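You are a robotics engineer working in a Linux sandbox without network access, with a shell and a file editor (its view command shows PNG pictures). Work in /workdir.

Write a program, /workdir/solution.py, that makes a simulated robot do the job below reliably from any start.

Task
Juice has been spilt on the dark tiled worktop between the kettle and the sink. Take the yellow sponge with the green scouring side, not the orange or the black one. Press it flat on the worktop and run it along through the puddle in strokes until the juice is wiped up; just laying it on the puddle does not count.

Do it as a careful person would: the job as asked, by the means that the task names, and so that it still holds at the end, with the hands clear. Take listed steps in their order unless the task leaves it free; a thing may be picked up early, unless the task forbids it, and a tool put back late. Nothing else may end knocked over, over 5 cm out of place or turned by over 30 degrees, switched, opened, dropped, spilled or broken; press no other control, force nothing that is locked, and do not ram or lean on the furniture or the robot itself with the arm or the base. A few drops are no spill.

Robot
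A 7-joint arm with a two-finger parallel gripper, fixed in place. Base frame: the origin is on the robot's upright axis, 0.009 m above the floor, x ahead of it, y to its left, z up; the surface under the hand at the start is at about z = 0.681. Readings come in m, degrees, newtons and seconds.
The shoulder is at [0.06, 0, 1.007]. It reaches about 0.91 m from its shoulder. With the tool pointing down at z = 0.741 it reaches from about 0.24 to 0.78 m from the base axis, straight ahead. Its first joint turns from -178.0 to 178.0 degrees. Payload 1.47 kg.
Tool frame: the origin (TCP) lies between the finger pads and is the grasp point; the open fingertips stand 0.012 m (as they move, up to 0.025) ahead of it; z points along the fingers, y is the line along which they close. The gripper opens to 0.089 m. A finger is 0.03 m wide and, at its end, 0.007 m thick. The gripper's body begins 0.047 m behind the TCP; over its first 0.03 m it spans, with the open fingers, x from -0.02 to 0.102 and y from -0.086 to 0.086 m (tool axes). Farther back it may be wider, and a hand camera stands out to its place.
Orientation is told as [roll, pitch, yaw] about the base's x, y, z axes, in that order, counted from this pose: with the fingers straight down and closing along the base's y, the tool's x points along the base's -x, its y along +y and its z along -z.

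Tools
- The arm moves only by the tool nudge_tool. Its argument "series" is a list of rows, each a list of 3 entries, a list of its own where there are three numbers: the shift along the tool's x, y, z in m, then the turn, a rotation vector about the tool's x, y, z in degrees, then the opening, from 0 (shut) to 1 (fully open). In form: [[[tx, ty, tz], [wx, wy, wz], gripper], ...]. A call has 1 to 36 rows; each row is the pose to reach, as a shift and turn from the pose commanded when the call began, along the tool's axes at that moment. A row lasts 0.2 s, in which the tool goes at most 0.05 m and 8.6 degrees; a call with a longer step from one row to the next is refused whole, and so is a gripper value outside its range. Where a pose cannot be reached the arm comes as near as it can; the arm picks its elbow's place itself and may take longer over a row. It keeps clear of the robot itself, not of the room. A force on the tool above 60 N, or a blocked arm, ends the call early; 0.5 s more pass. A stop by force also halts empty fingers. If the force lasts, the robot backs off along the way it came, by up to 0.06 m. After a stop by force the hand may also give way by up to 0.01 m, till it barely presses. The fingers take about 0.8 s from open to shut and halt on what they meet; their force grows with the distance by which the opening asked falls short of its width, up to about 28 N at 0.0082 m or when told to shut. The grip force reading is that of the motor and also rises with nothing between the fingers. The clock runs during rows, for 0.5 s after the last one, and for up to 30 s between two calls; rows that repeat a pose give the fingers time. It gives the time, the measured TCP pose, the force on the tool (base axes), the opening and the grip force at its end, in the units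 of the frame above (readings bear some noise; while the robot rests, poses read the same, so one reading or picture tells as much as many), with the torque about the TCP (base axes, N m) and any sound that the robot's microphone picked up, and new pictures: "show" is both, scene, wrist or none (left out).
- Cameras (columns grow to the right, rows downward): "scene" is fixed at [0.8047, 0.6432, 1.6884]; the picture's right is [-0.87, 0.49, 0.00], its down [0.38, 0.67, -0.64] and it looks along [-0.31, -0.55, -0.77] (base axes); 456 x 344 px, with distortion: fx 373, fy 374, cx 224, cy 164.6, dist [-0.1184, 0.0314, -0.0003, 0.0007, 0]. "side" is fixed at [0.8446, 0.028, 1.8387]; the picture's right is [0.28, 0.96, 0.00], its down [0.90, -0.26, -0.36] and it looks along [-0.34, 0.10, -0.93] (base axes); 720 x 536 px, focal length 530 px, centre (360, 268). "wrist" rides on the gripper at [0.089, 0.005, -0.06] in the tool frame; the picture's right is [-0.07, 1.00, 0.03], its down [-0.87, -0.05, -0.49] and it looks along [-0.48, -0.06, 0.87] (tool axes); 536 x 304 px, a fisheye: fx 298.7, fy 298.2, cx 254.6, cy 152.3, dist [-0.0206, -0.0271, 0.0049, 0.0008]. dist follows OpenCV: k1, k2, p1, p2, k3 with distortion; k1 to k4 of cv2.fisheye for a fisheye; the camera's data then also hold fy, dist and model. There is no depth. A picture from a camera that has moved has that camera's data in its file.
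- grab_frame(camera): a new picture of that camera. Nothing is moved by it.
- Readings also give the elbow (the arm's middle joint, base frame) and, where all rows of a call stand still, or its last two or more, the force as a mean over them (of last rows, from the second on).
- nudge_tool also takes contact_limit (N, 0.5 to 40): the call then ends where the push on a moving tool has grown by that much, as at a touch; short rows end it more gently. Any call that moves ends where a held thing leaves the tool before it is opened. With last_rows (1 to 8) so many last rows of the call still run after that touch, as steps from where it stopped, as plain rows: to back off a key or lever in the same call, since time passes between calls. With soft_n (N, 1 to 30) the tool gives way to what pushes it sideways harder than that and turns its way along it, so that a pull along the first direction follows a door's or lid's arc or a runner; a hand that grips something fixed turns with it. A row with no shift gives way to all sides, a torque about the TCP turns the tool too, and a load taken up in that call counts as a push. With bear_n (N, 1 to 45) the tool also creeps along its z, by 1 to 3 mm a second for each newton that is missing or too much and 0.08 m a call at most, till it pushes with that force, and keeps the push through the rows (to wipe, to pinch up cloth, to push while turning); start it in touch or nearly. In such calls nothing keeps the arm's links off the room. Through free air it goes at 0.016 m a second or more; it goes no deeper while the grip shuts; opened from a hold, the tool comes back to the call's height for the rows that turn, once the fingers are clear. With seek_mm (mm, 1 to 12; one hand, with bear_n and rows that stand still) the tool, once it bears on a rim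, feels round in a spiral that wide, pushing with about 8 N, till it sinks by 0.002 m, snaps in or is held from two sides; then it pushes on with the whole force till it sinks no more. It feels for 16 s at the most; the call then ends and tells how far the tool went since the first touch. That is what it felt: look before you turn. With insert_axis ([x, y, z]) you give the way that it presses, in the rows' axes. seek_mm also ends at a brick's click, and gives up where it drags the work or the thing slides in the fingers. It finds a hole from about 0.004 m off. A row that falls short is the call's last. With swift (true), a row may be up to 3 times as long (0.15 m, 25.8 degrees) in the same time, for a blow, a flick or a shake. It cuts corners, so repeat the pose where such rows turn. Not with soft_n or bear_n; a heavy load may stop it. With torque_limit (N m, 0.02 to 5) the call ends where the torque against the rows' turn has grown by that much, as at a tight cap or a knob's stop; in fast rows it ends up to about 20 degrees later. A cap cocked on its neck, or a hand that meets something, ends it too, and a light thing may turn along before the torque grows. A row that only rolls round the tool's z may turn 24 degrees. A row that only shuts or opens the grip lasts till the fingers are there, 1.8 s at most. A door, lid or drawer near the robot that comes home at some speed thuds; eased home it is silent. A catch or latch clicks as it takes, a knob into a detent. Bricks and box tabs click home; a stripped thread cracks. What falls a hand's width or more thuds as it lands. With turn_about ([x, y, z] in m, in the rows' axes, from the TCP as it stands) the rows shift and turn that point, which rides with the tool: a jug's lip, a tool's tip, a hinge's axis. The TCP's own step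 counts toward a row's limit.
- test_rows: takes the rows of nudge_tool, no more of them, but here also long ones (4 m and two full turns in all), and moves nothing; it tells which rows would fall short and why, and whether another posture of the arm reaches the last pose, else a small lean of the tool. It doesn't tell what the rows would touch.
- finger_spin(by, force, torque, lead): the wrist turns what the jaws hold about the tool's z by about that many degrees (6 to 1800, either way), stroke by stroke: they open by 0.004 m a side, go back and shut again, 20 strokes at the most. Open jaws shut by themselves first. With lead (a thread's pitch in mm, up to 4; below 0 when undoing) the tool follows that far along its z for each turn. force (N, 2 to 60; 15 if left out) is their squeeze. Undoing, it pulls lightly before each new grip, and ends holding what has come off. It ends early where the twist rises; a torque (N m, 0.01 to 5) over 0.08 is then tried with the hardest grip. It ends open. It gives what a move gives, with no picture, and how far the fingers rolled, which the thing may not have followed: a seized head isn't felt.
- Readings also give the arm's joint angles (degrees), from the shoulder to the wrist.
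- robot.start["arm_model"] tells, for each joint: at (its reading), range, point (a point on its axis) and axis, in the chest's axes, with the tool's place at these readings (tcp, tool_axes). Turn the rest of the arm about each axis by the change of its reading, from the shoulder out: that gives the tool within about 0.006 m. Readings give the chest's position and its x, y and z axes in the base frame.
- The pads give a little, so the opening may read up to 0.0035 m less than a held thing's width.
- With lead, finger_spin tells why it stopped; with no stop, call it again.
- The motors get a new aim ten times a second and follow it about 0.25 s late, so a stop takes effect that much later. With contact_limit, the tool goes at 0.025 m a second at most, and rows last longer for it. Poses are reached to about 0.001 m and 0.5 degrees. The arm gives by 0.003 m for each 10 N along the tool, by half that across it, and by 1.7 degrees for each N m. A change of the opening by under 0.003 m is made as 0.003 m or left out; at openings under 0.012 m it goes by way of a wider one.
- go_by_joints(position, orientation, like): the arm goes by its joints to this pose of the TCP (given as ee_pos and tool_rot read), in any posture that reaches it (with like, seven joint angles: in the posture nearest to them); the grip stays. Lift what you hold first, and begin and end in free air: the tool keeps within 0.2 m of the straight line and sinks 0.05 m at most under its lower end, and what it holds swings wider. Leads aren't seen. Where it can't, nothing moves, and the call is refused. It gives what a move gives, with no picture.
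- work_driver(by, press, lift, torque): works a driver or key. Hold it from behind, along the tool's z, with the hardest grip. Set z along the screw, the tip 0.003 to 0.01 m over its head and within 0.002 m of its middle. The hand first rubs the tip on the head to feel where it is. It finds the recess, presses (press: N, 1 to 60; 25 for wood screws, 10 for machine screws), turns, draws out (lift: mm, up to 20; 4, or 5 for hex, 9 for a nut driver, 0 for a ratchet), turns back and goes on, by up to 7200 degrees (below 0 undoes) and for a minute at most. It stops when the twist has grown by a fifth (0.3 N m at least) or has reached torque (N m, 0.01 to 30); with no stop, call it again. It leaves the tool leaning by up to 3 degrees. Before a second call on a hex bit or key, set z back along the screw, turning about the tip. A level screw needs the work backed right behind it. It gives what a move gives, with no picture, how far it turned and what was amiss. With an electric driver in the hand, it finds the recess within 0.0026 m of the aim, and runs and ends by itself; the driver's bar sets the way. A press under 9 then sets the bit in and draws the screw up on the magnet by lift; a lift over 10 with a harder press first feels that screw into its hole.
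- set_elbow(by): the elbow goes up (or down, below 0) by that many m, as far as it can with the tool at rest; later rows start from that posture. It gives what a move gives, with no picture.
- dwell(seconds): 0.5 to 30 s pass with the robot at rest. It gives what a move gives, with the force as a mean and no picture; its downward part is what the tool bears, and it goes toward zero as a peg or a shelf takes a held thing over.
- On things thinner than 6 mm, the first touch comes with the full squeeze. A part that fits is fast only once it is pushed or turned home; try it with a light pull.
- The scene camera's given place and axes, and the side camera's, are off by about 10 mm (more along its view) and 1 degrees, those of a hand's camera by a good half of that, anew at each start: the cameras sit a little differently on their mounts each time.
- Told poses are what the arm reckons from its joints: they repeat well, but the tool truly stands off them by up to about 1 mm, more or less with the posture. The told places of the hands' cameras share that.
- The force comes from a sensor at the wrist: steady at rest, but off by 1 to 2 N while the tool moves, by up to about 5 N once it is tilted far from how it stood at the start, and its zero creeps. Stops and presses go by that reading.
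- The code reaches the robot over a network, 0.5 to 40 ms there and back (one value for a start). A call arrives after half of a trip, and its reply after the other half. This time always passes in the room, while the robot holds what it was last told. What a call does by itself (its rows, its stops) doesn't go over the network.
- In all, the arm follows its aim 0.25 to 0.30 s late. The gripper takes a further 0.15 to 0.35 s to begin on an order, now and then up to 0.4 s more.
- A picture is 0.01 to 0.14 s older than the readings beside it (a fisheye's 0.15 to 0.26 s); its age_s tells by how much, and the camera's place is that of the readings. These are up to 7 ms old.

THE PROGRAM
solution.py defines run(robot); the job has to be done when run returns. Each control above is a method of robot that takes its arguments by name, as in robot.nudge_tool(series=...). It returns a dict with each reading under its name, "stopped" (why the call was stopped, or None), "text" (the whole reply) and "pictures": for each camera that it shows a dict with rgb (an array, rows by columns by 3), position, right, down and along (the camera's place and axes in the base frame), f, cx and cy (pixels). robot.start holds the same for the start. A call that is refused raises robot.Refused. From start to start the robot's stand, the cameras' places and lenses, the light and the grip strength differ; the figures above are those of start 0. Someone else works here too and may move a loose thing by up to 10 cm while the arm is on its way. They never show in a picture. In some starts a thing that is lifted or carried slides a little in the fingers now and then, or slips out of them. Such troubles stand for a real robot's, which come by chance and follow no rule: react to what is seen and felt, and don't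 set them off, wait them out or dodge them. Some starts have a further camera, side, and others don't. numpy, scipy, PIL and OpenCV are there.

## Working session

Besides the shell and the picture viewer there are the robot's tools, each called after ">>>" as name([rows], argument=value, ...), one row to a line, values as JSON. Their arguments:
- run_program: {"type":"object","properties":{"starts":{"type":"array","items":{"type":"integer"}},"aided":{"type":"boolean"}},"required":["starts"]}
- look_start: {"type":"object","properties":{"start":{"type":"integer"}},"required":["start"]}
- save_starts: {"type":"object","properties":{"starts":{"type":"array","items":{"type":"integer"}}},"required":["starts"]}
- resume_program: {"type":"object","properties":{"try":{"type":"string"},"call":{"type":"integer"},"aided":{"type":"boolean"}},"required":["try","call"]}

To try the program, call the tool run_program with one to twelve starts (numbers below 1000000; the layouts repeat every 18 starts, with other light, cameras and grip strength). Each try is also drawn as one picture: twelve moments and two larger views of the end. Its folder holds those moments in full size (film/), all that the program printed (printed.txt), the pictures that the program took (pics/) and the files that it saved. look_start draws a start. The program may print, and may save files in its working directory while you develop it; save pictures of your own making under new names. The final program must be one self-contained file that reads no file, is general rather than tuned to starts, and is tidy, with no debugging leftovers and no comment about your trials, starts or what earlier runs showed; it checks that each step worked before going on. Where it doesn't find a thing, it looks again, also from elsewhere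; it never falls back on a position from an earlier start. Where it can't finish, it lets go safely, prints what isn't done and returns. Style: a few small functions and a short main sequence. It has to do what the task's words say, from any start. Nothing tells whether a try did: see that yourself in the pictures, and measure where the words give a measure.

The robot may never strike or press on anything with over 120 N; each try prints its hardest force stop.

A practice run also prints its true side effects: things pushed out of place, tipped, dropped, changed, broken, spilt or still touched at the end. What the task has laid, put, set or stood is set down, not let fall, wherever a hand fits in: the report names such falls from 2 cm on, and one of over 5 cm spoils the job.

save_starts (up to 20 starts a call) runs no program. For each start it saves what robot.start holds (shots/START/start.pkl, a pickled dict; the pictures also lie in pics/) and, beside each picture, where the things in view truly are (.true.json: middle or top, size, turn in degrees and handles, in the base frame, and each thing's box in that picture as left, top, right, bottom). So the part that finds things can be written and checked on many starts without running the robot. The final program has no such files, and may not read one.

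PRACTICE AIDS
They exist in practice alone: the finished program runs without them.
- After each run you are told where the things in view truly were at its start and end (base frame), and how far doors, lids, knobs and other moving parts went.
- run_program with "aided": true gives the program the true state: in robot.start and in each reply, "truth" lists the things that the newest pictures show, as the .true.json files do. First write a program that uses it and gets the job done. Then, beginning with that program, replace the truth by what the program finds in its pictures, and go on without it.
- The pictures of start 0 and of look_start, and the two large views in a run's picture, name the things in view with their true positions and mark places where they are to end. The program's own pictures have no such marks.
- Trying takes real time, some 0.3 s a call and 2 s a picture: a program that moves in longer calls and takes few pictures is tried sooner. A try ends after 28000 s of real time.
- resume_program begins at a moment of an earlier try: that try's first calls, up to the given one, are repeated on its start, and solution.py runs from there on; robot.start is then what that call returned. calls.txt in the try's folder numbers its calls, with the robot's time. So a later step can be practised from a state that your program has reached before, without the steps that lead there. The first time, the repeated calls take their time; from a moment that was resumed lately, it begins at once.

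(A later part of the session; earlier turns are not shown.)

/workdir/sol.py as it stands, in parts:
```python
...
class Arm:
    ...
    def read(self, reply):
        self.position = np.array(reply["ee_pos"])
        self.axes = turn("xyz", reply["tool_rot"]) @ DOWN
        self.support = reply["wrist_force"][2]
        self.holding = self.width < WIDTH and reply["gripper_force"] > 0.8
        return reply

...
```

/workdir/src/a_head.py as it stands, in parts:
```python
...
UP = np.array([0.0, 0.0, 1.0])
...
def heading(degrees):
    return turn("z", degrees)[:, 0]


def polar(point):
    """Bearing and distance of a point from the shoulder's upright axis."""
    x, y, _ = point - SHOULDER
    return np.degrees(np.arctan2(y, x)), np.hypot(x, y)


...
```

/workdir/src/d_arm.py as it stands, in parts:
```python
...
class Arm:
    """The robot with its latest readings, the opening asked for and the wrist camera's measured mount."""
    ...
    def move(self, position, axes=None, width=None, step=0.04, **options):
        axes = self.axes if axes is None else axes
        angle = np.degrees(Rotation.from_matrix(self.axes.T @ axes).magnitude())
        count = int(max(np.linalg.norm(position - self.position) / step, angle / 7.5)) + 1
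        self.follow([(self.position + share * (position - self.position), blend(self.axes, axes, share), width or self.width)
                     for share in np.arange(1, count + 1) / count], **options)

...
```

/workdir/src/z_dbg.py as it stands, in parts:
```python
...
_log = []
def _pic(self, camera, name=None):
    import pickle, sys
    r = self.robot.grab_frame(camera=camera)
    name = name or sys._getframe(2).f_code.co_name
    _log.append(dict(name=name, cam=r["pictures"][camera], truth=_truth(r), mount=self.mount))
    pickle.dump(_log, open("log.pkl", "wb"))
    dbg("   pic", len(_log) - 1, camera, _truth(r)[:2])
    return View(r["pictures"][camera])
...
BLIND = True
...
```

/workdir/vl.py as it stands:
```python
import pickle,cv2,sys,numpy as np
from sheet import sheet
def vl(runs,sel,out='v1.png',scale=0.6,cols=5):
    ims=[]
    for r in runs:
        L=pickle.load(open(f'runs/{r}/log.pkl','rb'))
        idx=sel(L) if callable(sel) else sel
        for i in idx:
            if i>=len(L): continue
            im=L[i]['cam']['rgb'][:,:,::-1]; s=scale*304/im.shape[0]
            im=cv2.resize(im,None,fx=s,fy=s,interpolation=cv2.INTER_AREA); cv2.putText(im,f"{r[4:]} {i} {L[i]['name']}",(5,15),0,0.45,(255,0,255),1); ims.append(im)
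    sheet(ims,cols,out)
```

>>> run_program(starts=[2,6,7,9,10,13,15,16], aided=true)

```text
start 2: the program ran to its end; ended at 198 s after 170 calls; force stops 0; side effects: none; picture: runs/015_start2/film.png
truly, at the start (base frame, m): sponge middle [0.475, -0.694, 0.928]; tap spout middle [0.276, -0.713, 1.137], turned to -14.0 degrees (shut 0.0, open 60.0); hot tap lever middle [0.372, -0.73, 0.96], turned to 0.0 degrees (shut 0.0, open 90.0)
truly, at the end (base frame, m): sponge middle [0.655, -0.322, 0.896]
truly, parts that move: tap spout turns from 0 (shut) to 60 (open) degrees: -14 at the start, -14 to -14 on the way, -14 at the end; hot tap lever turns from 0 (shut) to 90 (open) degrees: 0 at the start, 0 to 0 on the way, 0 at the end; cold tap lever turns from 0 (shut) to 90 (open) degrees: 0 at the start, 0 to 0 on the way, 0 at the end; soap dispenser pump slides from 0 (shut) to 13 (open) mm: -0 at the start, -0 to -0 on the way, -0 at the end; fridge thermostat dial turns from 0 (shut) to 180 (open) degrees: -0 at the start, -0 to -0 on the way, -0 at the end; freezer compartment door turns from 0 (shut) to 100 (open) degrees: 0 at the start, 0 to 0 on the way, 0 at the end; china cupboard right drawer slides from 0 (shut) to 390 (open) mm: 0 at the start, 0 to 0 on the way, 0 at the end
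Looking again: the sponge slipped out of the fingers
The juice is wiped up.

start 6: the program ran to its end; ended at 225 s after 184 calls; force stops 0; side effects: none; picture: runs/015_start6/film.png
truly, at the start (base frame, m): sponge middle [0.632, -0.577, 0.931]
truly, at the end (base frame, m): sponge middle [0.768, -0.201, 0.9]
truly, parts that move: freezer compartment door turns from 0 (shut) to 100 (open) degrees: 0 at the start, 0 to 0 on the way, 0 at the end; fridge thermostat dial turns from 0 (shut) to 180 (open) degrees: -0 at the start, -0 to -0 on the way, -0 at the end; tap spout turns from 0 (shut) to 60 (open) degrees: -14 at the start, -14 to -14 on the way, -14 at the end; hot tap lever turns from 0 (shut) to 90 (open) degrees: 0 at the start, 0 to 0 on the way, 0 at the end; cold tap lever turns from 0 (shut) to 90 (open) degrees: 0 at the start, 0 to 0 on the way, 0 at the end; soap dispenser pump slides from 0 (shut) to 13 (open) mm: -0 at the start, -0 to -0 on the way, -0 at the end; china cupboard right drawer slides from 0 (shut) to 390 (open) mm: 46.1 at the start, 46.1 to 46.1 on the way, 46.1 at the end
Looking again: the sponge slipped out of the fingers
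The juice is wiped up.

start 7: the program ran to its end; ended at 185 s after 159 calls; force stops 0; side effects: none; picture: runs/015_start7/film.png
truly, at the start (base frame, m): sponge middle [0.842, -0.208, 0.939]; tap spout middle [0.733, -0.361, 1.148], turned to -14.0 degrees (shut 0.0, open 60.0)
truly, at the end (base frame, m): sponge middle [0.731, 0.185, 0.907]
truly, parts that move: tap spout turns from 0 (shut) to 60 (open) degrees: -14 at the start, -14 to -14 on the way, -14 at the end; hot tap lever turns from 0 (shut) to 90 (open) degrees: 0 at the start, 0 to 0 on the way, 0 at the end; cold tap lever turns from 0 (shut) to 90 (open) degrees: 0 at the start, 0 to 0 on the way, 0 at the end; soap dispenser pump slides from 0 (shut) to 13 (open) mm: -0 at the start, -0 to -0 on the way, -0 at the end
Looking again: the sponge slipped out of the fingers
The juice is wiped up.

start 9: the program ran to its end; ended at 218 s after 183 calls; force stops 0; side effects: none; picture: runs/015_start9/film.png
truly, at the start (base frame, m): sponge middle [0.536, -0.618, 0.934]; tap spout middle [0.342, -0.676, 1.143], turned to -14.0 degrees (shut 0.0, open 60.0)
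truly, at the end (base frame, m): sponge middle [0.705, -0.286, 0.902]
truly, parts that move: tap spout turns from 0 (shut) to 60 (open) degrees: -14 at the start, -14 to -14 on the way, -14 at the end; freezer compartment door turns from 0 (shut) to 100 (open) degrees: 0 at the start, 0 to 0 on the way, 0 at the end; fridge thermostat dial turns from 0 (shut) to 180 (open) degrees: -0 at the start, -0 to -0 on the way, -0 at the end; hot tap lever turns from 0 (shut) to 90 (open) degrees: 0 at the start, 0 to 0 on the way, 0 at the end; cold tap lever turns from 0 (shut) to 90 (open) degrees: 0 at the start, 0 to 0 on the way, 0 at the end
Looking again: the sponge slipped out of the fingers
The juice is wiped up.

start 10: the program ran to its end; ended at 275 s after 244 calls; force stops 0; side effects: sponge yellow was laid on the spill, not wiped over it; picture: runs/015_start10/film.png
truly, at the start (base frame, m): sponge middle [0.66, -0.532, 0.931]; tap spout middle [0.456, -0.613, 1.14], turned to -14.0 degrees (shut 0.0, open 60.0)
truly, at the end (base frame, m): sponge middle [0.477, -0.435, 0.699]
truly, parts that move: tap spout turns from 0 (shut) to 60 (open) degrees: -14 at the start, -14 to -14 on the way, -14 at the end; hot tap lever turns from 0 (shut) to 90 (open) degrees: 0 at the start, 0 to 0 on the way, 0 at the end; cold tap lever turns from 0 (shut) to 90 (open) degrees: 0 at the start, 0 to 0 on the way, 0 at the end; soap dispenser pump slides from 0 (shut) to 13 (open) mm: -0 at the start, -0 to -0 on the way, -0 at the end; china cupboard right drawer slides from 0 (shut) to 390 (open) mm: 58.9 at the start, 58.9 to 58.9 on the way, 58.9 at the end
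Looking again: the sponge slipped out of the fingers
Looking again: the pictures of the sponge disagree
Looking again: the sponge in view is not the yellow one
Looking again: the sponge in view is not the yellow one
Looking again: the sponge in view is not the yellow one
Looking again: the sponge in view is not the yellow one
Looking again: the sponge in view is not the yellow one
Looking again: the sponge in view is not the yellow one
Looking again: the sponge in view is not the yellow one
The juice is not wiped up: ten rounds did not bring it off

start 13: the program ran to its end; ended at 212 s after 184 calls; force stops 0; side effects: none; picture: runs/015_start13/film.png
truly, at the start (base frame, m): sponge middle [0.587, -0.621, 0.947]; teaspoon middle [0.531, 0.012, 0.749], turned -45.0 degrees
truly, at the end (base frame, m): sponge middle [0.738, -0.236, 0.916]
truly, parts that move: fridge thermostat dial turns from 0 (shut) to 180 (open) degrees: -0 at the start, -0 to -0 on the way, -0 at the end; freezer compartment door turns from 0 (shut) to 100 (open) degrees: 0 at the start, 0 to 0 on the way, 0 at the end; tap spout turns from 0 (shut) to 60 (open) degrees: -14 at the start, -14 to -14 on the way, -14 at the end; hot tap lever turns from 0 (shut) to 90 (open) degrees: 0 at the start, 0 to 0 on the way, 0 at the end; cold tap lever turns from 0 (shut) to 90 (open) degrees: 0 at the start, 0 to 0 on the way, 0 at the end; soap dispenser pump slides from 0 (shut) to 13 (open) mm: -0 at the start, -0 to -0 on the way, -0 at the end; china cupboard right drawer slides from 0 (shut) to 390 (open) mm: 66.4 at the start, 66.4 to 66.4 on the way, 66.4 at the end
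Looking again: the sponge slipped out of the fingers
The juice is wiped up.

start 15: the program ran to its end; ended at 192 s after 170 calls; force stops 0; side effects: none; picture: runs/015_start15/film.png
truly, at the start (base frame, m): sponge middle [0.656, -0.566, 0.939]; tap spout middle [0.448, -0.643, 1.148], turned to -14.0 degrees (shut 0.0, open 60.0)
truly, at the end (base frame, m): sponge middle [0.744, -0.188, 0.908]
truly, parts that move: tap spout turns from 0 (shut) to 60 (open) degrees: -14 at the start, -14 to -14 on the way, -14 at the end; fridge thermostat dial turns from 0 (shut) to 180 (open) degrees: -0 at the start, -0 to -0 on the way, -0 at the end; freezer compartment door turns from 0 (shut) to 100 (open) degrees: 0 at the start, 0 to 0 on the way, 0 at the end; hot tap lever turns from 0 (shut) to 90 (open) degrees: 0 at the start, 0 to 0 on the way, 0 at the end; cold tap lever turns from 0 (shut) to 90 (open) degrees: 0 at the start, 0 to 0 on the way, 0 at the end; soap dispenser pump slides from 0 (shut) to 13 (open) mm: -0 at the start, -0 to -0 on the way, -0 at the end; china cupboard right drawer slides from 0 (shut) to 390 (open) mm: 66.4 at the start, 66.4 to 66.4 on the way, 66.4 at the end
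Looking again: the sponge slipped out of the fingers
The juice is wiped up.

start 16: the program ran to its end; ended at 210 s after 185 calls; force stops 0; side effects: none; picture: runs/015_start16/film.png
truly, at the start (base frame, m): sponge middle [0.591, -0.624, 0.944]
truly, at the end (base frame, m): sponge middle [0.756, -0.243, 0.913]
truly, parts that move: fridge thermostat dial turns from 0 (shut) to 180 (open) degrees: -0 at the start, -0 to -0 on the way, -0 at the end; freezer compartment door turns from 0 (shut) to 100 (open) degrees: 0 at the start, 0 to 0 on the way, 0 at the end; tap spout turns from 0 (shut) to 60 (open) degrees: -14 at the start, -14 to -14 on the way, -14 at the end; hot tap lever turns from 0 (shut) to 90 (open) degrees: 0 at the start, 0 to 0 on the way, 0 at the end; cold tap lever turns from 0 (shut) to 90 (open) degrees: 0 at the start, 0 to 0 on the way, 0 at the end; soap dispenser pump slides from 0 (shut) to 13 (open) mm: -0 at the start, -0 to -0 on the way, -0 at the end; china cupboard right drawer slides from 0 (shut) to 390 (open) mm: 0 at the start, 0 to 0 on the way, 0 at the end
Looking again: the sponge slipped out of the fingers
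The juice is wiped up.
```

```bash
cd /workdir && grep -v settled runs/015_start10/out.txt | sed -n '/^fit/,$p' | head -48 | cut -c1-180; grep -E "^(fit|hue)" runs/015_start10/out.txt | cut -c1-200| tail -8; python3 -c "
from vl import vl
vl(['015_start10'],range(9,21),cols=4,scale=0.75)
"
```

```text
fit 0.37 [0.6596, -0.5329, 0.9312, 129.6959, 0.0057, 0.007] [0.0001, 0.0049, 0.0077, -0.0039, 0.0122, 0.0116] [0.89, 0.83, 1.0, 0.75]
hue 0.67 2.16
entry (-9, 2, 0, 26, -0.05)
bring_sponge/grasp 27.1 b-41.6 r0.767 z1.0147 [-32, 44, -16, 56, 10, 55, 3] [-0.4, 0.2, 1.2] 0.0889 0.0  
   pic 10 wrist [([0.66, -0.532, 0.931], 0.015, 130), ([0.642, -0.537, 0.899], 0.015, 145)]
check 0.8333333333333334
bring_sponge/grasp 30.2 b-41.6 r0.797 z0.9701 [-35, 57, -15, 41, 11, 58, 4] [-0.2, 0.3, 1.6] 0.0889 0.1  
bring_sponge/grasp 32.0 b-41.5 r0.794 z0.9408 [-34, 55, -15, 50, 11, 51, 4] [-0.3, 0.1, 1.4] 0.0889 0.1  
bring_sponge/grasp 34.1 b-41.6 r0.794 z0.9401 [-34, 54, -15, 51, 11, 49, 3] [-0.2, 0.2, 1.2] 0.072 0.0  
bring_sponge/grasp 35.5 b-41.6 r0.792 z0.9457 [-34, 54, -15, 50, 11, 51, 4] [-0.8, 0.8, 3.1] 0.0567 4.1  
bring_sponge/grasp 37.1 b-41.5 r0.792 z0.9483 [-34, 53, -15, 51, 11, 50, 4] [-0.6, 0.7, 4.9] 0.04 9.0  
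bring_sponge/grasp 37.9 b-41.5 r0.792 z0.9482 [-34, 53, -15, 51, 11, 50, 4] [-0.7, 0.5, 4.8] 0.04 8.9  
bring_sponge 39.0 b-41.5 r0.792 z0.9753 [-34, 54, -15, 46, 11, 56, 4] [-0.2, 0.1, 1.2] 0.0393 7.6  
   pic 11 wrist [([0.661, -0.532, 0.954], 0.018, 130), ([0.642, -0.538, 0.899], 0.015, 145)]
DROP 1 0.3 2 7
bring_sponge 40.9 b-38.9 r0.790 z0.9769 [-32, 53, -14, 48, 10, 55, 2] [-0.4, 0.2, 1.4] 0.0889 0.1  
bring_sponge 41.8 b-38.9 r0.790 z0.9957 [-33, 53, -14, 43, 10, 58, 2] [-0.5, 0.3, 1.3] 0.0889 0.1  
bring_sponge 43.2 b-38.9 r0.791 z0.9961 [-33, 54, -14, 42, 10, 59, 2] [-0.5, 0.1, 1.3] 0.0369 0.1  
   pic 12 wrist [([0.689, -0.489, 0.918], 0.026, 135), ([0.642, -0.538, 0.899], 0.015, 145)]
search/withdraw/let_go 44.8 b-38.9 r0.791 z0.9960 [-33, 54, -14, 42, 10, 59, 2] [-0.5, 0.2, 1.2] 0.0889 0.0  
search/withdraw/let_go 45.6 b-38.9 r0.791 z0.9997 [-33, 54, -14, 41, 10, 60, 3] [-0.4, 0.3, 1.4] 0.0889 0.0  
search/withdraw/let_go 47.4 b-38.9 r0.788 z1.0402 [-38, 58, -2, 26, 0, 69, 6] [-0.5, 0.1, 1.2] 0.0889 0.0  
   pic 13 wrist [([0.689, -0.489, 0.918], 0.026, 135), ([0.642, -0.538, 0.899], 0.015, 145)]
search/withdraw 50.3 b-38.8 r0.584 z1.2106 [-35, 4, -3, 82, -2, 68, 6] [-0.4, 0.3, 1.3] 0.0889 0.0  
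   pic 14 scene [([0.689, -0.489, 0.918], 0.026, 135), ([0.642, -0.538, 0.899], 0.015, 145)]
   pic 15 side [([0.689, -0.489, 0.918], 0.026, 135), ([0.642, -0.538, 0.899], 0.015, 145)]
search/swing 51.9 b0.1 r0.541 z1.2091 [0, -16, 0, 112, 0, 42, 0] [-0.6, 0.3, 1.3] 0.0889 0.1  
search/swing 52.8 b-0.1 r0.540 z1.2091 [0, -16, 0, 112, 0, 42, 0] [-0.8, -0.1, 1.3] 0.0889 0.1  
   pic 16 wrist [([0.689, -0.489, 0.918], 0.026, 135)]
measure_sponge/look_at 57.6 b-37.1 r0.648 z1.0875 [-18, 6, -20, 109, 5, 23, -4] [-0.5, 0.4, 1.3] 0.0889 0.1  
   pic 17 wrist [([0.689, -0.489, 0.918], 0.026, 135), ([0.642, -0.538, 0.899], 0.015, 145)]
measure_sponge/look_at 60.9 b-32.7 r0.740 z1.0077 [-8, 40, -25, 71, -28, 50, -12] [-1.0, 0.3, 1.6] 0.0889 0.1  
   pic 18 wrist [([0.689, -0.489, 0.918], 0.026, 135), ([0.642, -0.538, 0.899], 0.015, 145)]
measure_sponge/look_at 64.5 b-35.4 r0.712 z1.0165 [-23, 23, -12, 98, -28, 20, -54] [-0.6, 0.0, 1.8] 0.0889 0.0  
   pic 19 wrist [([0.689, -0.489, 0.918], 0.026, 135), ([0.642, -0.538, 0.899], 0.015, 145)]
measure_sponge/look_at 69.4 b-37.3 r0.730 z1.0189 [-28, 28, -12, 86, 9, 32, -6] [-0.6, 0.5, 1.6] 0.0889 0.1  
   pic 20 wrist [([0.689, -0.489, 0.918], 0.026, 135), ([0.642, -0.538, 0.899], 0.015, 145)]
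fit 0.25 [0.6875, -0.49, 0.9195, 134.4895, -0.2655, 0.2435] [0.0006, 0.0067, 0.0048, -0.0079, 0.0114, 0.0097] [1.0, 0.83, 1.0, 1.0]
hue 0.73 1.97
entry (-8, 0, 0, 24, -0.05)
bring_sponge/grasp 72.0 b-38.0 r0.762 z1.0031 [-30, 45, -14, 55, 8, 57, 5] [-0.6, -0.1, 1.1] 0.0889 0.0  
   pic 21 wrist [([0.689, -0.489, 0.918], 0.026, 135), ([0.642, -0.538, 0.899], 0.015, 145)]
check 1.0
bring_sponge/grasp 74.4 b-37.9 r0.792 z0.9566 [-32, 57, -13, 42, 9, 58, 6] [-0.1, 0.4, 1.1] 0.0889 0.1  
bring_sponge/grasp 76.3 b-37.9 r0.788 z0.9302 [-31, 55, -13, 50, 9, 52, 5] [-0.2, 0.3, 2.3] 0.0889 0.2  
bring_sponge/grasp 77.7 b-37.9 r0.789 z0.9293 [-31, 55, -13, 50, 9, 52, 5] [-0.8, 0.6, 3.4] 0.0723 0.6  
bring_sponge/grasp 79.0 b-37.9 r0.787 z0.9329 [-31, 54, -14, 50, 9, 52, 5] [-0.7, 0.4, 3.2] 0.0559 4.3  
bring_sponge/grasp 80.4 b-37.9 r0.787 z0.9345 [-31, 54, -13, 51, 9, 52, 5] [-0.2, 0.2, 3.4] 0.0393 8.4  
fit 0.19 [0.6281, -0.5446, 0.9007, 133.6315, 0.0011, 0.0072] [-0.0001, 0.0064, 0.0061, -0.0062, 0.0091, 0.008] [1.0, 0.67, 0.67, 1.0]
hue 0.39 2.7
fit 0.19 [0.6289, -0.5452, 0.8995, 133.1911, -0.001, 0.0069] [0.0002, 0.0042, 0.0067, -0.0011, 0.0114, 0.0031] [1.0, 0.67, 0.67, 1.0]
hue 0.41 2.65
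fit 0.19 [0.6283, -0.5444, 0.9004, 133.5238, 0.0005, 0.0081] [-0.0004, 0.005, 0.0063, -0.0011, 0.0077, 0.0087] [1.0, 0.67, 0.67, 1.0]
hue 0.38 2.67
fit 0.18 [0.6287, -0.545, 0.8998, 133.7748, 0.0043, 0.0038] [-0.0, 0.0057, 0.007, -0.0065, 0.0101, 0.0069] [1.0, 0.67, 0.67, 1.0]
hue 0.41 2.63
```

View /workdir/v1.png

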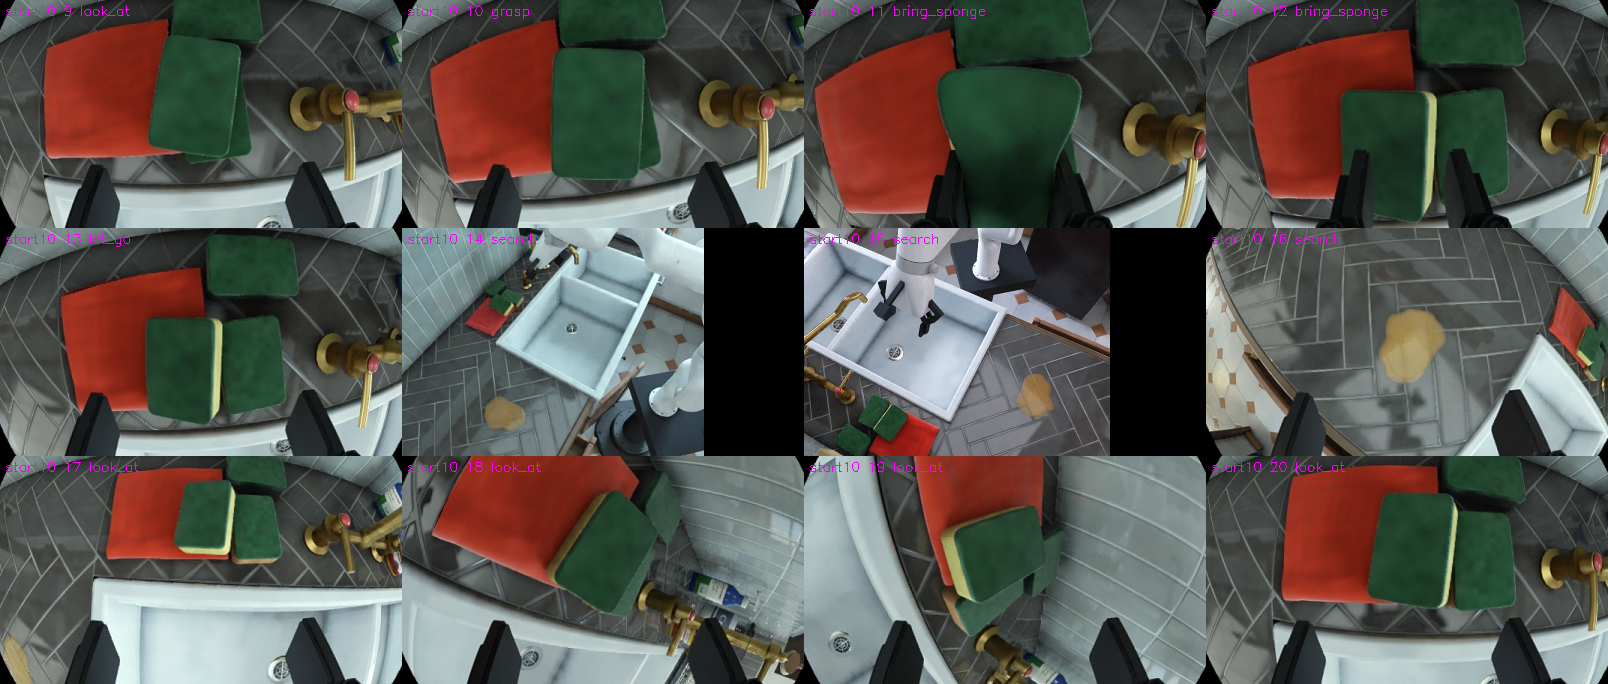

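```bash
cd /workdir && grep -v settled runs/015_start10/out.txt | sed -n '/^fit/,$p' | sed -n 48,90p | cut -c1-180; python3 -c "
from vl import vl
vl(['015_start10'],range(22,34),cols=4,scale=0.75)
"
```

```text
bring_sponge/grasp 80.4 b-37.9 r0.787 z0.9345 [-31, 54, -13, 51, 9, 52, 5] [-0.2, 0.2, 3.4] 0.0393 8.4  
bring_sponge/grasp 81.2 b-37.9 r0.787 z0.9344 [-31, 54, -13, 51, 9, 52, 5] [-0.4, 0.4, 3.6] 0.0387 8.1  
bring_sponge 82.8 b-37.9 r0.786 z0.9720 [-31, 54, -13, 45, 9, 58, 6] [-0.9, 0.5, 1.0] 0.0395 7.5  
   pic 22 wrist [([0.69, -0.489, 0.95], 0.027, 135), ([0.63, -0.544, 0.899], 0.015, 134)]
bring_sponge 84.8 b-29.9 r0.787 z0.9725 [-26, 54, -9, 44, 8, 58, -2] [-0.5, 0.3, 1.1] 0.0395 7.4  
   pic 23 wrist [([0.753, -0.396, 0.95], 0.028, 150), ([0.63, -0.544, 0.899], 0.015, 134)]
bring_sponge 86.6 b-22.0 r0.786 z0.9728 [-19, 54, -7, 44, 7, 58, -1] [-0.6, 0.2, 0.9] 0.0395 7.6  
   pic 24 wrist [([0.8, -0.297, 0.95], 0.028, 158), ([0.63, -0.544, 0.899], 0.015, 134)]
bring_sponge 88.5 b-14.1 r0.786 z0.9726 [-12, 52, -5, 47, 5, 56, -1] [-0.4, 0.7, 1.1] 0.0395 7.1  
   pic 25 wrist [([0.834, -0.191, 0.951], 0.027, 166), ([0.63, -0.544, 0.899], 0.015, 134)]
bring_sponge 90.0 b-14.1 r0.724 z0.9729 [-10, 34, -6, 78, 5, 44, -2] [-0.2, 0.2, 1.1] 0.0395 7.1  
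   pic 26 wrist [([0.773, -0.176, 0.951], 0.027, 166), ([0.63, -0.544, 0.899], 0.015, 134)]
bring_sponge/lower 92.9 b-14.1 r0.724 z0.9265 [-10, 36, -6, 82, 5, 38, -2] [-0.1, 0.3, 2.3] 0.04 7.5 stopped in row 12: the force on the tool changed by as much as was asked; the c
   pic 27 wrist [([0.773, -0.177, 0.907], 0.026, 166), ([0.63, -0.544, 0.899], 0.015, 134)]
bring_sponge/lower/press 93.8 b-14.1 r0.724 z0.9257 [-10, 36, -6, 82, 5, 38, -2] [-0.8, -0.2, 3.2] 0.04 7.5  
bring_sponge/lower/press 94.6 b-14.1 r0.724 z0.9237 [-10, 36, -5, 82, 5, 38, -2] [-0.7, 0.1, 3.9] 0.04 8.2  
bring_sponge/let_go 96.0 b-14.1 r0.724 z0.9230 [-10, 36, -5, 82, 6, 37, -3] [-0.5, 0.3, 0.8] 0.0889 0.0  
bring_sponge/let_go 96.7 b-14.1 r0.724 z0.9262 [-10, 36, -6, 83, 5, 37, -3] [-0.8, -0.1, 0.8] 0.0889 0.1  
bring_sponge/let_go 97.9 b-14.1 r0.723 z0.9665 [-10, 34, -6, 79, 5, 42, -2] [-0.7, 0.3, 0.9] 0.0889 0.1  
   pic 28 wrist [([0.769, -0.19, 0.945], 0.02, 164), ([0.63, -0.544, 0.899], 0.015, 134)]
measure_sponge/look_at 99.7 b-14.1 r0.586 z1.0694 [-7, -5, -7, 124, -2, 18, 1] [-0.8, 0.4, 1.5] 0.0889 0.2  
   pic 29 wrist [([0.639, -0.157, 1.053], 0.029, 165), ([0.63, -0.544, 0.899], 0.015, 134)]
measure_sponge/look_at 103.1 b-37.9 r0.699 z1.0084 [-14, 30, -20, 85, -38, 48, -4] [-0.8, 0.6, 1.1] 0.0889 0.1  
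   pic 30 wrist [([0.614, -0.448, 1.001], 0.038, 167), ([0.63, -0.544, 0.899], 0.015, 134)]
measure_sponge/look_at 106.3 b-42.8 r0.709 z0.9833 [-34, 24, -10, 100, -35, 17, -47] [-0.7, 0.1, 1.2] 0.0889 0.1  
   pic 31 wrist [([0.592, -0.496, 0.977], 0.04, 25), ([0.63, -0.544, 0.899], 0.015, 134)]
measure_sponge/look_at 110.4 b-45.0 r0.726 z0.9879 [-40, 28, -6, 90, 6, 27, -4] [-0.5, 0.1, 1.2] 0.0889 0.1  
   pic 32 wrist [([0.575, -0.532, 0.968], 0.028, 132), ([0.63, -0.544, 0.899], 0.015, 134)]
fit 0.15 [0.6294, -0.5435, 0.9022, 133.924, -0.0031, -0.0009] [0.0008, 0.0057, 0.0043, -0.0057, 0.0094, 0.0078] [0.33, 0.48, 0.33, 0.0]
search/withdraw 113.8 b-44.9 r0.579 z1.2084 [-36, -4, -8, 97, -1, 53, 0] [0.0, 0.2, 1.3] 0.0889 0.1  
   pic 33 scene [([0.471, -0.426, 1.19], 0.026, 133), ([0.63, -0.544, 0.899], 0.015, 134)]
   pic 34 side [([0.471, -0.427, 1.19], 0.027, 132), ([0.63, -0.544, 0.899], 0.015, 134)]
search/swing 116.3 b-0.2 r0.540 z1.2108 [0, -16, 0, 112, 0, 42, 0] [-0.5, 0.3, 1.2] 0.0889 0.0  
search/swing 117.2 b-0.2 r0.540 z1.2106 [0, -16, 0, 112, 0, 42, 0] [-0.6, 0.4, 1.5] 0.0889 0.0  
   pic 35 wrist [([0.477, -0.435, 0.699], 0.016, 45)]
measure_sponge/look_at 122.2 b-42.2 r0.621 z1.0862 [-20, 1, -22, 115, 1, 22, -1] [-0.8, 0.4, 1.6] 0.0889 0.1  
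   pic 36 wrist [([0.477, -0.435, 0.699], 0.016, 45), ([0.63, -0.544, 0.899], 0.015, 134)]
measure_sponge/look_at 125.5 b-39.2 r0.724 z1.0084 [-13, 36, -25, 77, -32, 48, -9] [-0.6, -0.3, 1.6] 0.0889 0.1  
   pic 37 wrist [([0.477, -0.435, 0.699], 0.016, 45), ([0.63, -0.544, 0.899], 0.015, 134)]
measure_sponge/look_at 129.1 b-41.5 r0.701 z0.9992 [-29, 22, -13, 102, -31, 18, -50] [-0.8, 0.3, 1.8] 0.0889 0.1  
   pic 38 wrist [([0.477, -0.435, 0.699], 0.016, 45), ([0.63, -0.544, 0.899], 0.015, 134)]
measure_sponge/look_at 133.2 b-43.5 r0.720 z1.0047 [-35, 26, -10, 91, 9, 29, -6] [-0.3, 0.0, 1.3] 0.0889 0.1  
   pic 39 wrist [([0.477, -0.435, 0.699], 0.016, 45), ([0.63, -0.544, 0.899], 0.015, 134)]
```

View /workdir/v1.png

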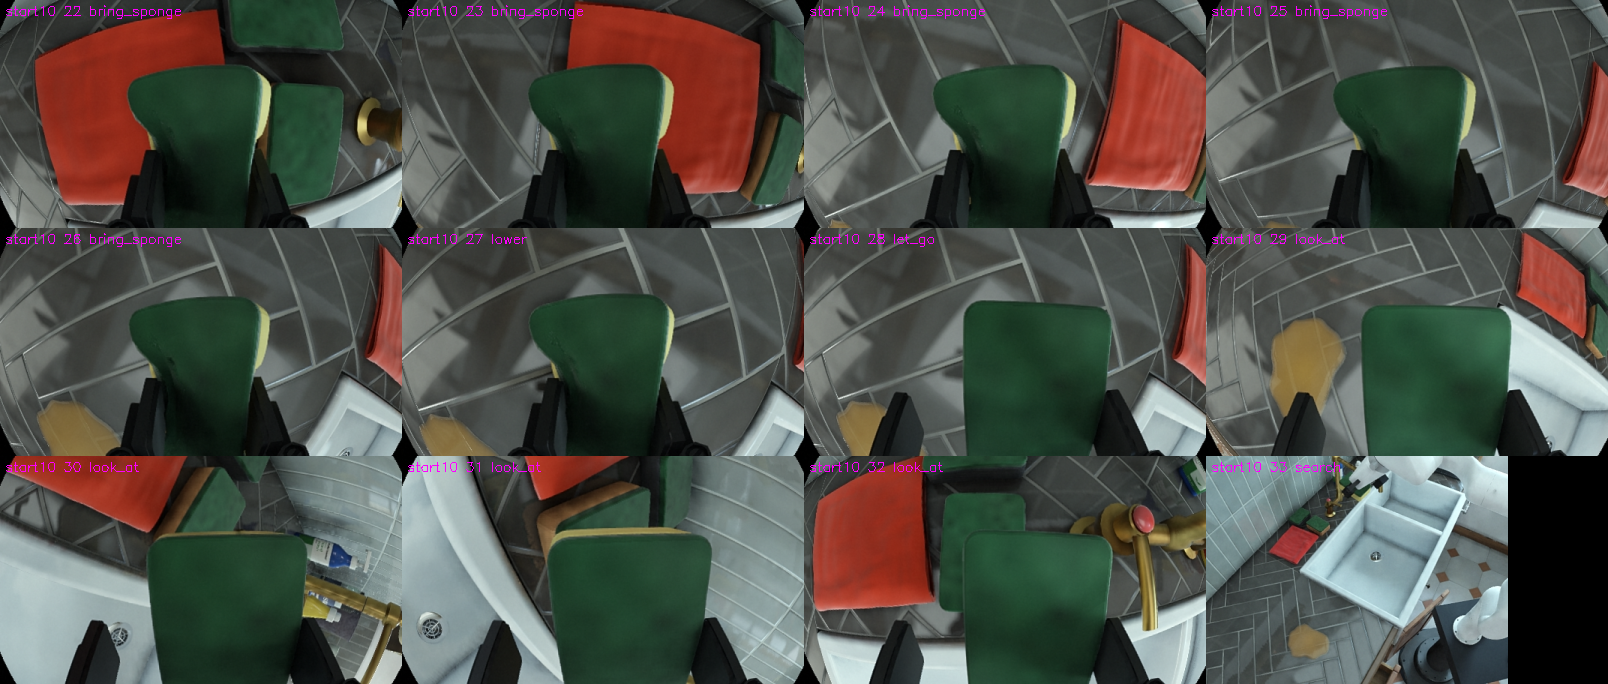

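```bash
cd /workdir && sed -n 78,96p runs/015_start10/calls.txt | cut -c1-150; grep -n "" runs/013_start3/calls.txt | sed -n 28,42p | cut -c1-120; python3 -c "
from vl import vl
vl(['015_start10'],[27,28,29,31],cols=2,scale=1.5)
"
```

```text
78 86.6 s nudge_tool
79 86.7 s grab_frame
80 88.5 s nudge_tool
81 88.5 s grab_frame
82 90.0 s nudge_tool
83 90.0 s grab_frame
84 92.9 s nudge_tool
85 92.9 s grab_frame
86 93.8 s nudge_tool
87 94.6 s nudge_tool
88 96.0 s nudge_tool
89 96.7 s nudge_tool
90 97.9 s nudge_tool
91 98.0 s grab_frame
92 99.7 s nudge_tool
93 100.8 s dwell
94 100.8 s grab_frame
95 103.1 s nudge_tool
96 104.1 s dwell
28:28 29.6 s nudge_tool
29:29 32.2 s nudge_tool
30:30 33.5 s nudge_tool
31:31 34.7 s nudge_tool
32:32 35.9 s nudge_tool
33:33 36.6 s nudge_tool
34:34 38.4 s nudge_tool
35:35 39.2 s nudge_tool
36:36 40.5 s nudge_tool
37:37 40.5 s grab_frame
38:38 42.6 s nudge_tool
39:39 43.3 s nudge_tool
40:40 45.7 s nudge_tool
41:41 45.7 s grab_frame
42:42 48.7 s nudge_tool
```

View /workdir/v1.png

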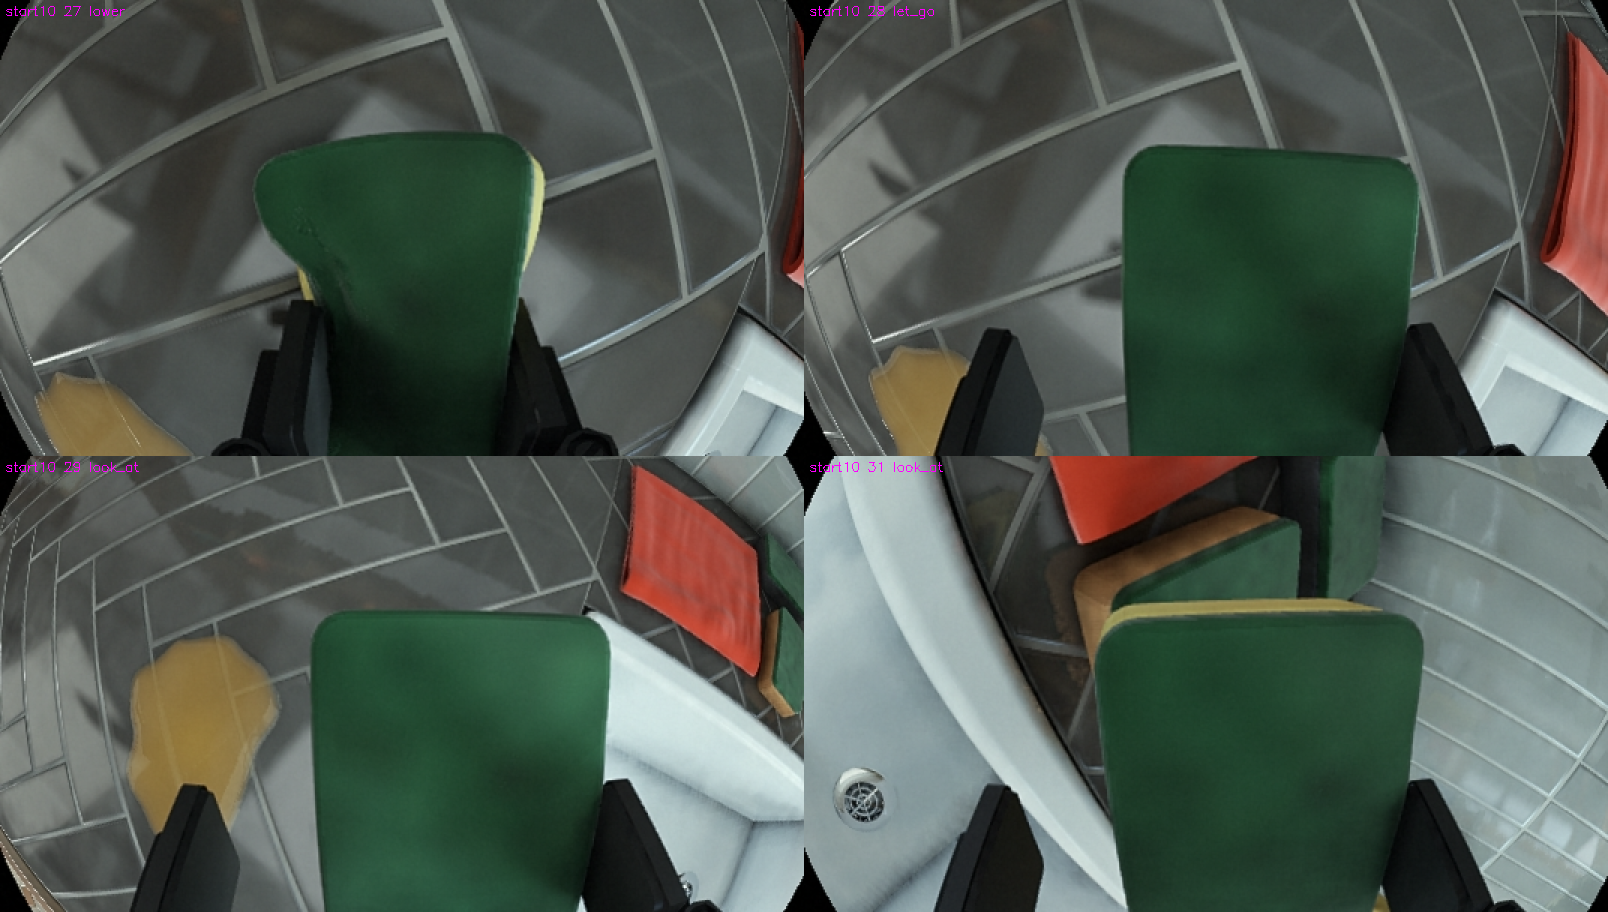

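```bash
cd /workdir && cp solution.py keep_015.py && cat > mkexp.sh <<'EOF'
#!/bin/sh
cd /workdir; cat src/a_head.py src/b_sponge.py src/c_juice.py src/d_arm.py src/z_dbg.py $1 > solution.py
EOF
chmod +x mkexp.sh; cat > e1.py <<'EOF'

DROP=[]; BLIND=False
def run(robot):
    arm = Arm(robot); p0 = arm.position.copy(); out = heading(polar(p0)[0]); left = np.cross(UP, out)
    def show(n):
        _pic(arm, "wrist", n); t = _log[-1]["truth"]
        t = min(t, key=lambda t: np.linalg.norm(t[0] - arm.position)) if t else None
        print(n, "z%.3f F%.1f" % (arm.position[2], arm.support), t and (np.round(np.array([out, left, UP]) @ (t[0] - arm.position) * 1000), t[0][2], t[1:]))
    show("start")
    arm.move(arm.position - 0.065 * UP, step=0.005, contact_limit=4); show("down")
    arm.move(arm.position - 0.03 * out, step=0.02); show("slide")
    arm.move(arm.position - 0.03 * out, step=0.02); show("slide")
    arm.move(arm.position + 0.02 * UP, step=0.02); show("up")
    arm.move(arm.position + 0.03 * UP, step=0.02); show("up")
EOF
./mkexp.sh e1.py
```

```text
(no output)
```

>>> resume_program(try="015_start10", call=91, aided=true)

```text
start 10: the program ran to its end; ended at 106 s after 11 calls; force stops 0; side effects: sponge yellow was laid on the spill, not wiped over it; picture: runs/016_start10/film.png
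truly, at the start (base frame, m): sponge middle [0.66, -0.532, 0.931]; tap spout middle [0.456, -0.613, 1.14], turned to -14.0 degrees (shut 0.0, open 60.0)
truly, at the end (base frame, m): sponge middle [0.767, -0.189, 0.899]; red dish cloth middle [0.745, -0.461, 0.888], its own corners [[0.857, -0.435, 0.885], [0.852, -0.433, 0.891], [0.75, -0.571, 0.891], [0.754, -0.571, 0.885]], 53% lying open; china cupboard right drawer middle [0.686, 0.148, 0.755], slid to 0.0589 (shut 0.0, open 0.39); sponge middle [0.63, -0.544, 0.899]
truly, parts that move: tap spout turns from 0 (shut) to 60 (open) degrees: -14 at the start, -14 to -14 on the way, -14 at the end; hot tap lever turns from 0 (shut) to 90 (open) degrees: 0 at the start, 0 to 0 on the way, 0 at the end; cold tap lever turns from 0 (shut) to 90 (open) degrees: 0 at the start, 0 to 0 on the way, 0 at the end; soap dispenser pump slides from 0 (shut) to 13 (open) mm: -0 at the start, -0 to -0 on the way, -0 at the end; china cupboard right drawer slides from 0 (shut) to 390 (open) mm: 58.9 at the start, 58.9 to 58.9 on the way, 58.9 at the end
start z0.967 F1.0 (array([ 10., -12., -21.]), 0.946, (0.019, 165))
down z0.901 F1.4 (array([  9., -11.,  -2.]), 0.899, (0.016, 166))
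slide z0.902 F1.0 (array([ 38., -12.,  -3.]), 0.899, (0.016, 165))
slide z0.901 F1.0 (array([ 68., -11.,  -2.]), 0.899, (0.016, 165))
up z0.922 F0.9 (array([ 69., -11., -23.]), 0.899, (0.016, 165))
up z0.951 F1.0 (array([ 68., -11., -52.]), 0.899, (0.016, 165))
```

```bash
cd /workdir && python3 - <<'EOF'
s=open('e1.py').read()
s=s[:s.index('    show("start")')]+'''    show("start")
    arm.move(arm.position + 0.004 * UP); show("up4")
    arm.move(arm.position - 0.05 * out, step=0.02); show("slide")
    arm.move(arm.position + 0.04 * UP, step=0.02); show("up")
'''
open('e2.py','w').write(s)
EOF
./mkexp.sh e2.py
```

```text
(no output)
```

>>> resume_program(try="015_start10", call=88, aided=true)

```text
start 10: the program ran to its end; ended at 99 s after 7 calls; force stops 0; side effects: sponge yellow is still touched; sponge yellow was laid on the spill, not wiped over it; picture: runs/017_start10/film.png
truly, at the start (base frame, m): sponge middle [0.66, -0.532, 0.931]; tap spout middle [0.456, -0.613, 1.14], turned to -14.0 degrees (shut 0.0, open 60.0)
truly, at the end (base frame, m): sponge middle [0.72, -0.178, 0.944]; red dish cloth middle [0.745, -0.461, 0.888], its own corners [[0.857, -0.435, 0.885], [0.852, -0.433, 0.891], [0.75, -0.571, 0.891], [0.754, -0.571, 0.885]], 53% lying open; china cupboard right drawer middle [0.686, 0.148, 0.755], slid to 0.0589 (shut 0.0, open 0.39); sponge middle [0.63, -0.544, 0.899]
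truly, parts that move: tap spout turns from 0 (shut) to 60 (open) degrees: -14 at the start, -14 to -14 on the way, -14 at the end; hot tap lever turns from 0 (shut) to 90 (open) degrees: 0 at the start, 0 to 0 on the way, 0 at the end; cold tap lever turns from 0 (shut) to 90 (open) degrees: 0 at the start, 0 to 0 on the way, 0 at the end; soap dispenser pump slides from 0 (shut) to 13 (open) mm: -0 at the start, -0 to -0 on the way, -0 at the end; china cupboard right drawer slides from 0 (shut) to 390 (open) mm: 58.9 at the start, 58.9 to 58.9 on the way, 58.9 at the end
start z0.923 F0.8 (array([  9., -12., -21.]), 0.902, (0.019, 165))
up4 z0.926 F1.1 (array([ 10., -13., -22.]), 0.904, (0.02, 164))
slide z0.926 F0.9 (array([  9., -12., -21.]), 0.905, (0.019, 164))
up z0.967 F1.0 (array([ 10., -13., -23.]), 0.944, (0.02, 164))
```

```bash
cd /workdir && python3 - <<'EOF'
s=open('e1.py').read()
s=s[:s.index('    show("start")')]+'''    show("start")
    for d in (0.006, 0.012, 0.018, 0.026):
        arm.move(p0 - d * UP, step=0.005, contact_limit=3); show("dip%g" % d)
        arm.move(p0 + 0.03 * UP, step=0.02); show("up")
'''
open('e2.py','w').write(s)
EOF
./mkexp.sh e2.py
```

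```text
(no output)
```

>>> resume_program(try="015_start10", call=88, aided=true)

```text
start 10: the program ran to its end; ended at 110 s after 17 calls; force stops 0; side effects: sponge yellow was laid on the spill, not wiped over it; picture: runs/018_start10/film.png
truly, at the start (base frame, m): sponge middle [0.66, -0.532, 0.931]; tap spout middle [0.456, -0.613, 1.14], turned to -14.0 degrees (shut 0.0, open 60.0)
truly, at the end (base frame, m): sponge middle [0.767, -0.189, 0.899]; red dish cloth middle [0.745, -0.461, 0.888], its own corners [[0.857, -0.435, 0.885], [0.852, -0.433, 0.891], [0.75, -0.571, 0.891], [0.754, -0.571, 0.885]], 53% lying open; china cupboard right drawer middle [0.686, 0.148, 0.755], slid to 0.0589 (shut 0.0, open 0.39); sponge middle [0.63, -0.544, 0.899]; sponge middle [0.714, -0.611, 0.899]
truly, parts that move: tap spout turns from 0 (shut) to 60 (open) degrees: -14 at the start, -14 to -14 on the way, -14 at the end; china cupboard right drawer slides from 0 (shut) to 390 (open) mm: 58.9 at the start, 58.9 to 58.9 on the way, 58.9 at the end
start z0.923 F0.8 (array([  9., -12., -21.]), 0.902, (0.019, 165))
dip0.006 z0.917 F1.0 (array([  8., -11., -18.]), 0.899, (0.016, 167))
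up z0.953 F1.1 (array([ 10., -13., -23.]), 0.93, (0.021, 163))
dip0.012 z0.910 F1.3 (array([  8., -11., -11.]), 0.899, (0.016, 166))
up z0.954 F1.2 (array([  8., -11., -55.]), 0.899, (0.016, 166))
dip0.018 z0.904 F1.2 (array([  9., -11.,  -5.]), 0.899, (0.016, 165))
up z0.954 F0.9 (array([  8., -12., -55.]), 0.899, (0.016, 165))
dip0.026 z0.901 F2.4 (array([  9., -11.,  -2.]), 0.899, (0.016, 165))
up z0.952 F0.8 (array([  8., -11., -53.]), 0.899, (0.016, 165))
```

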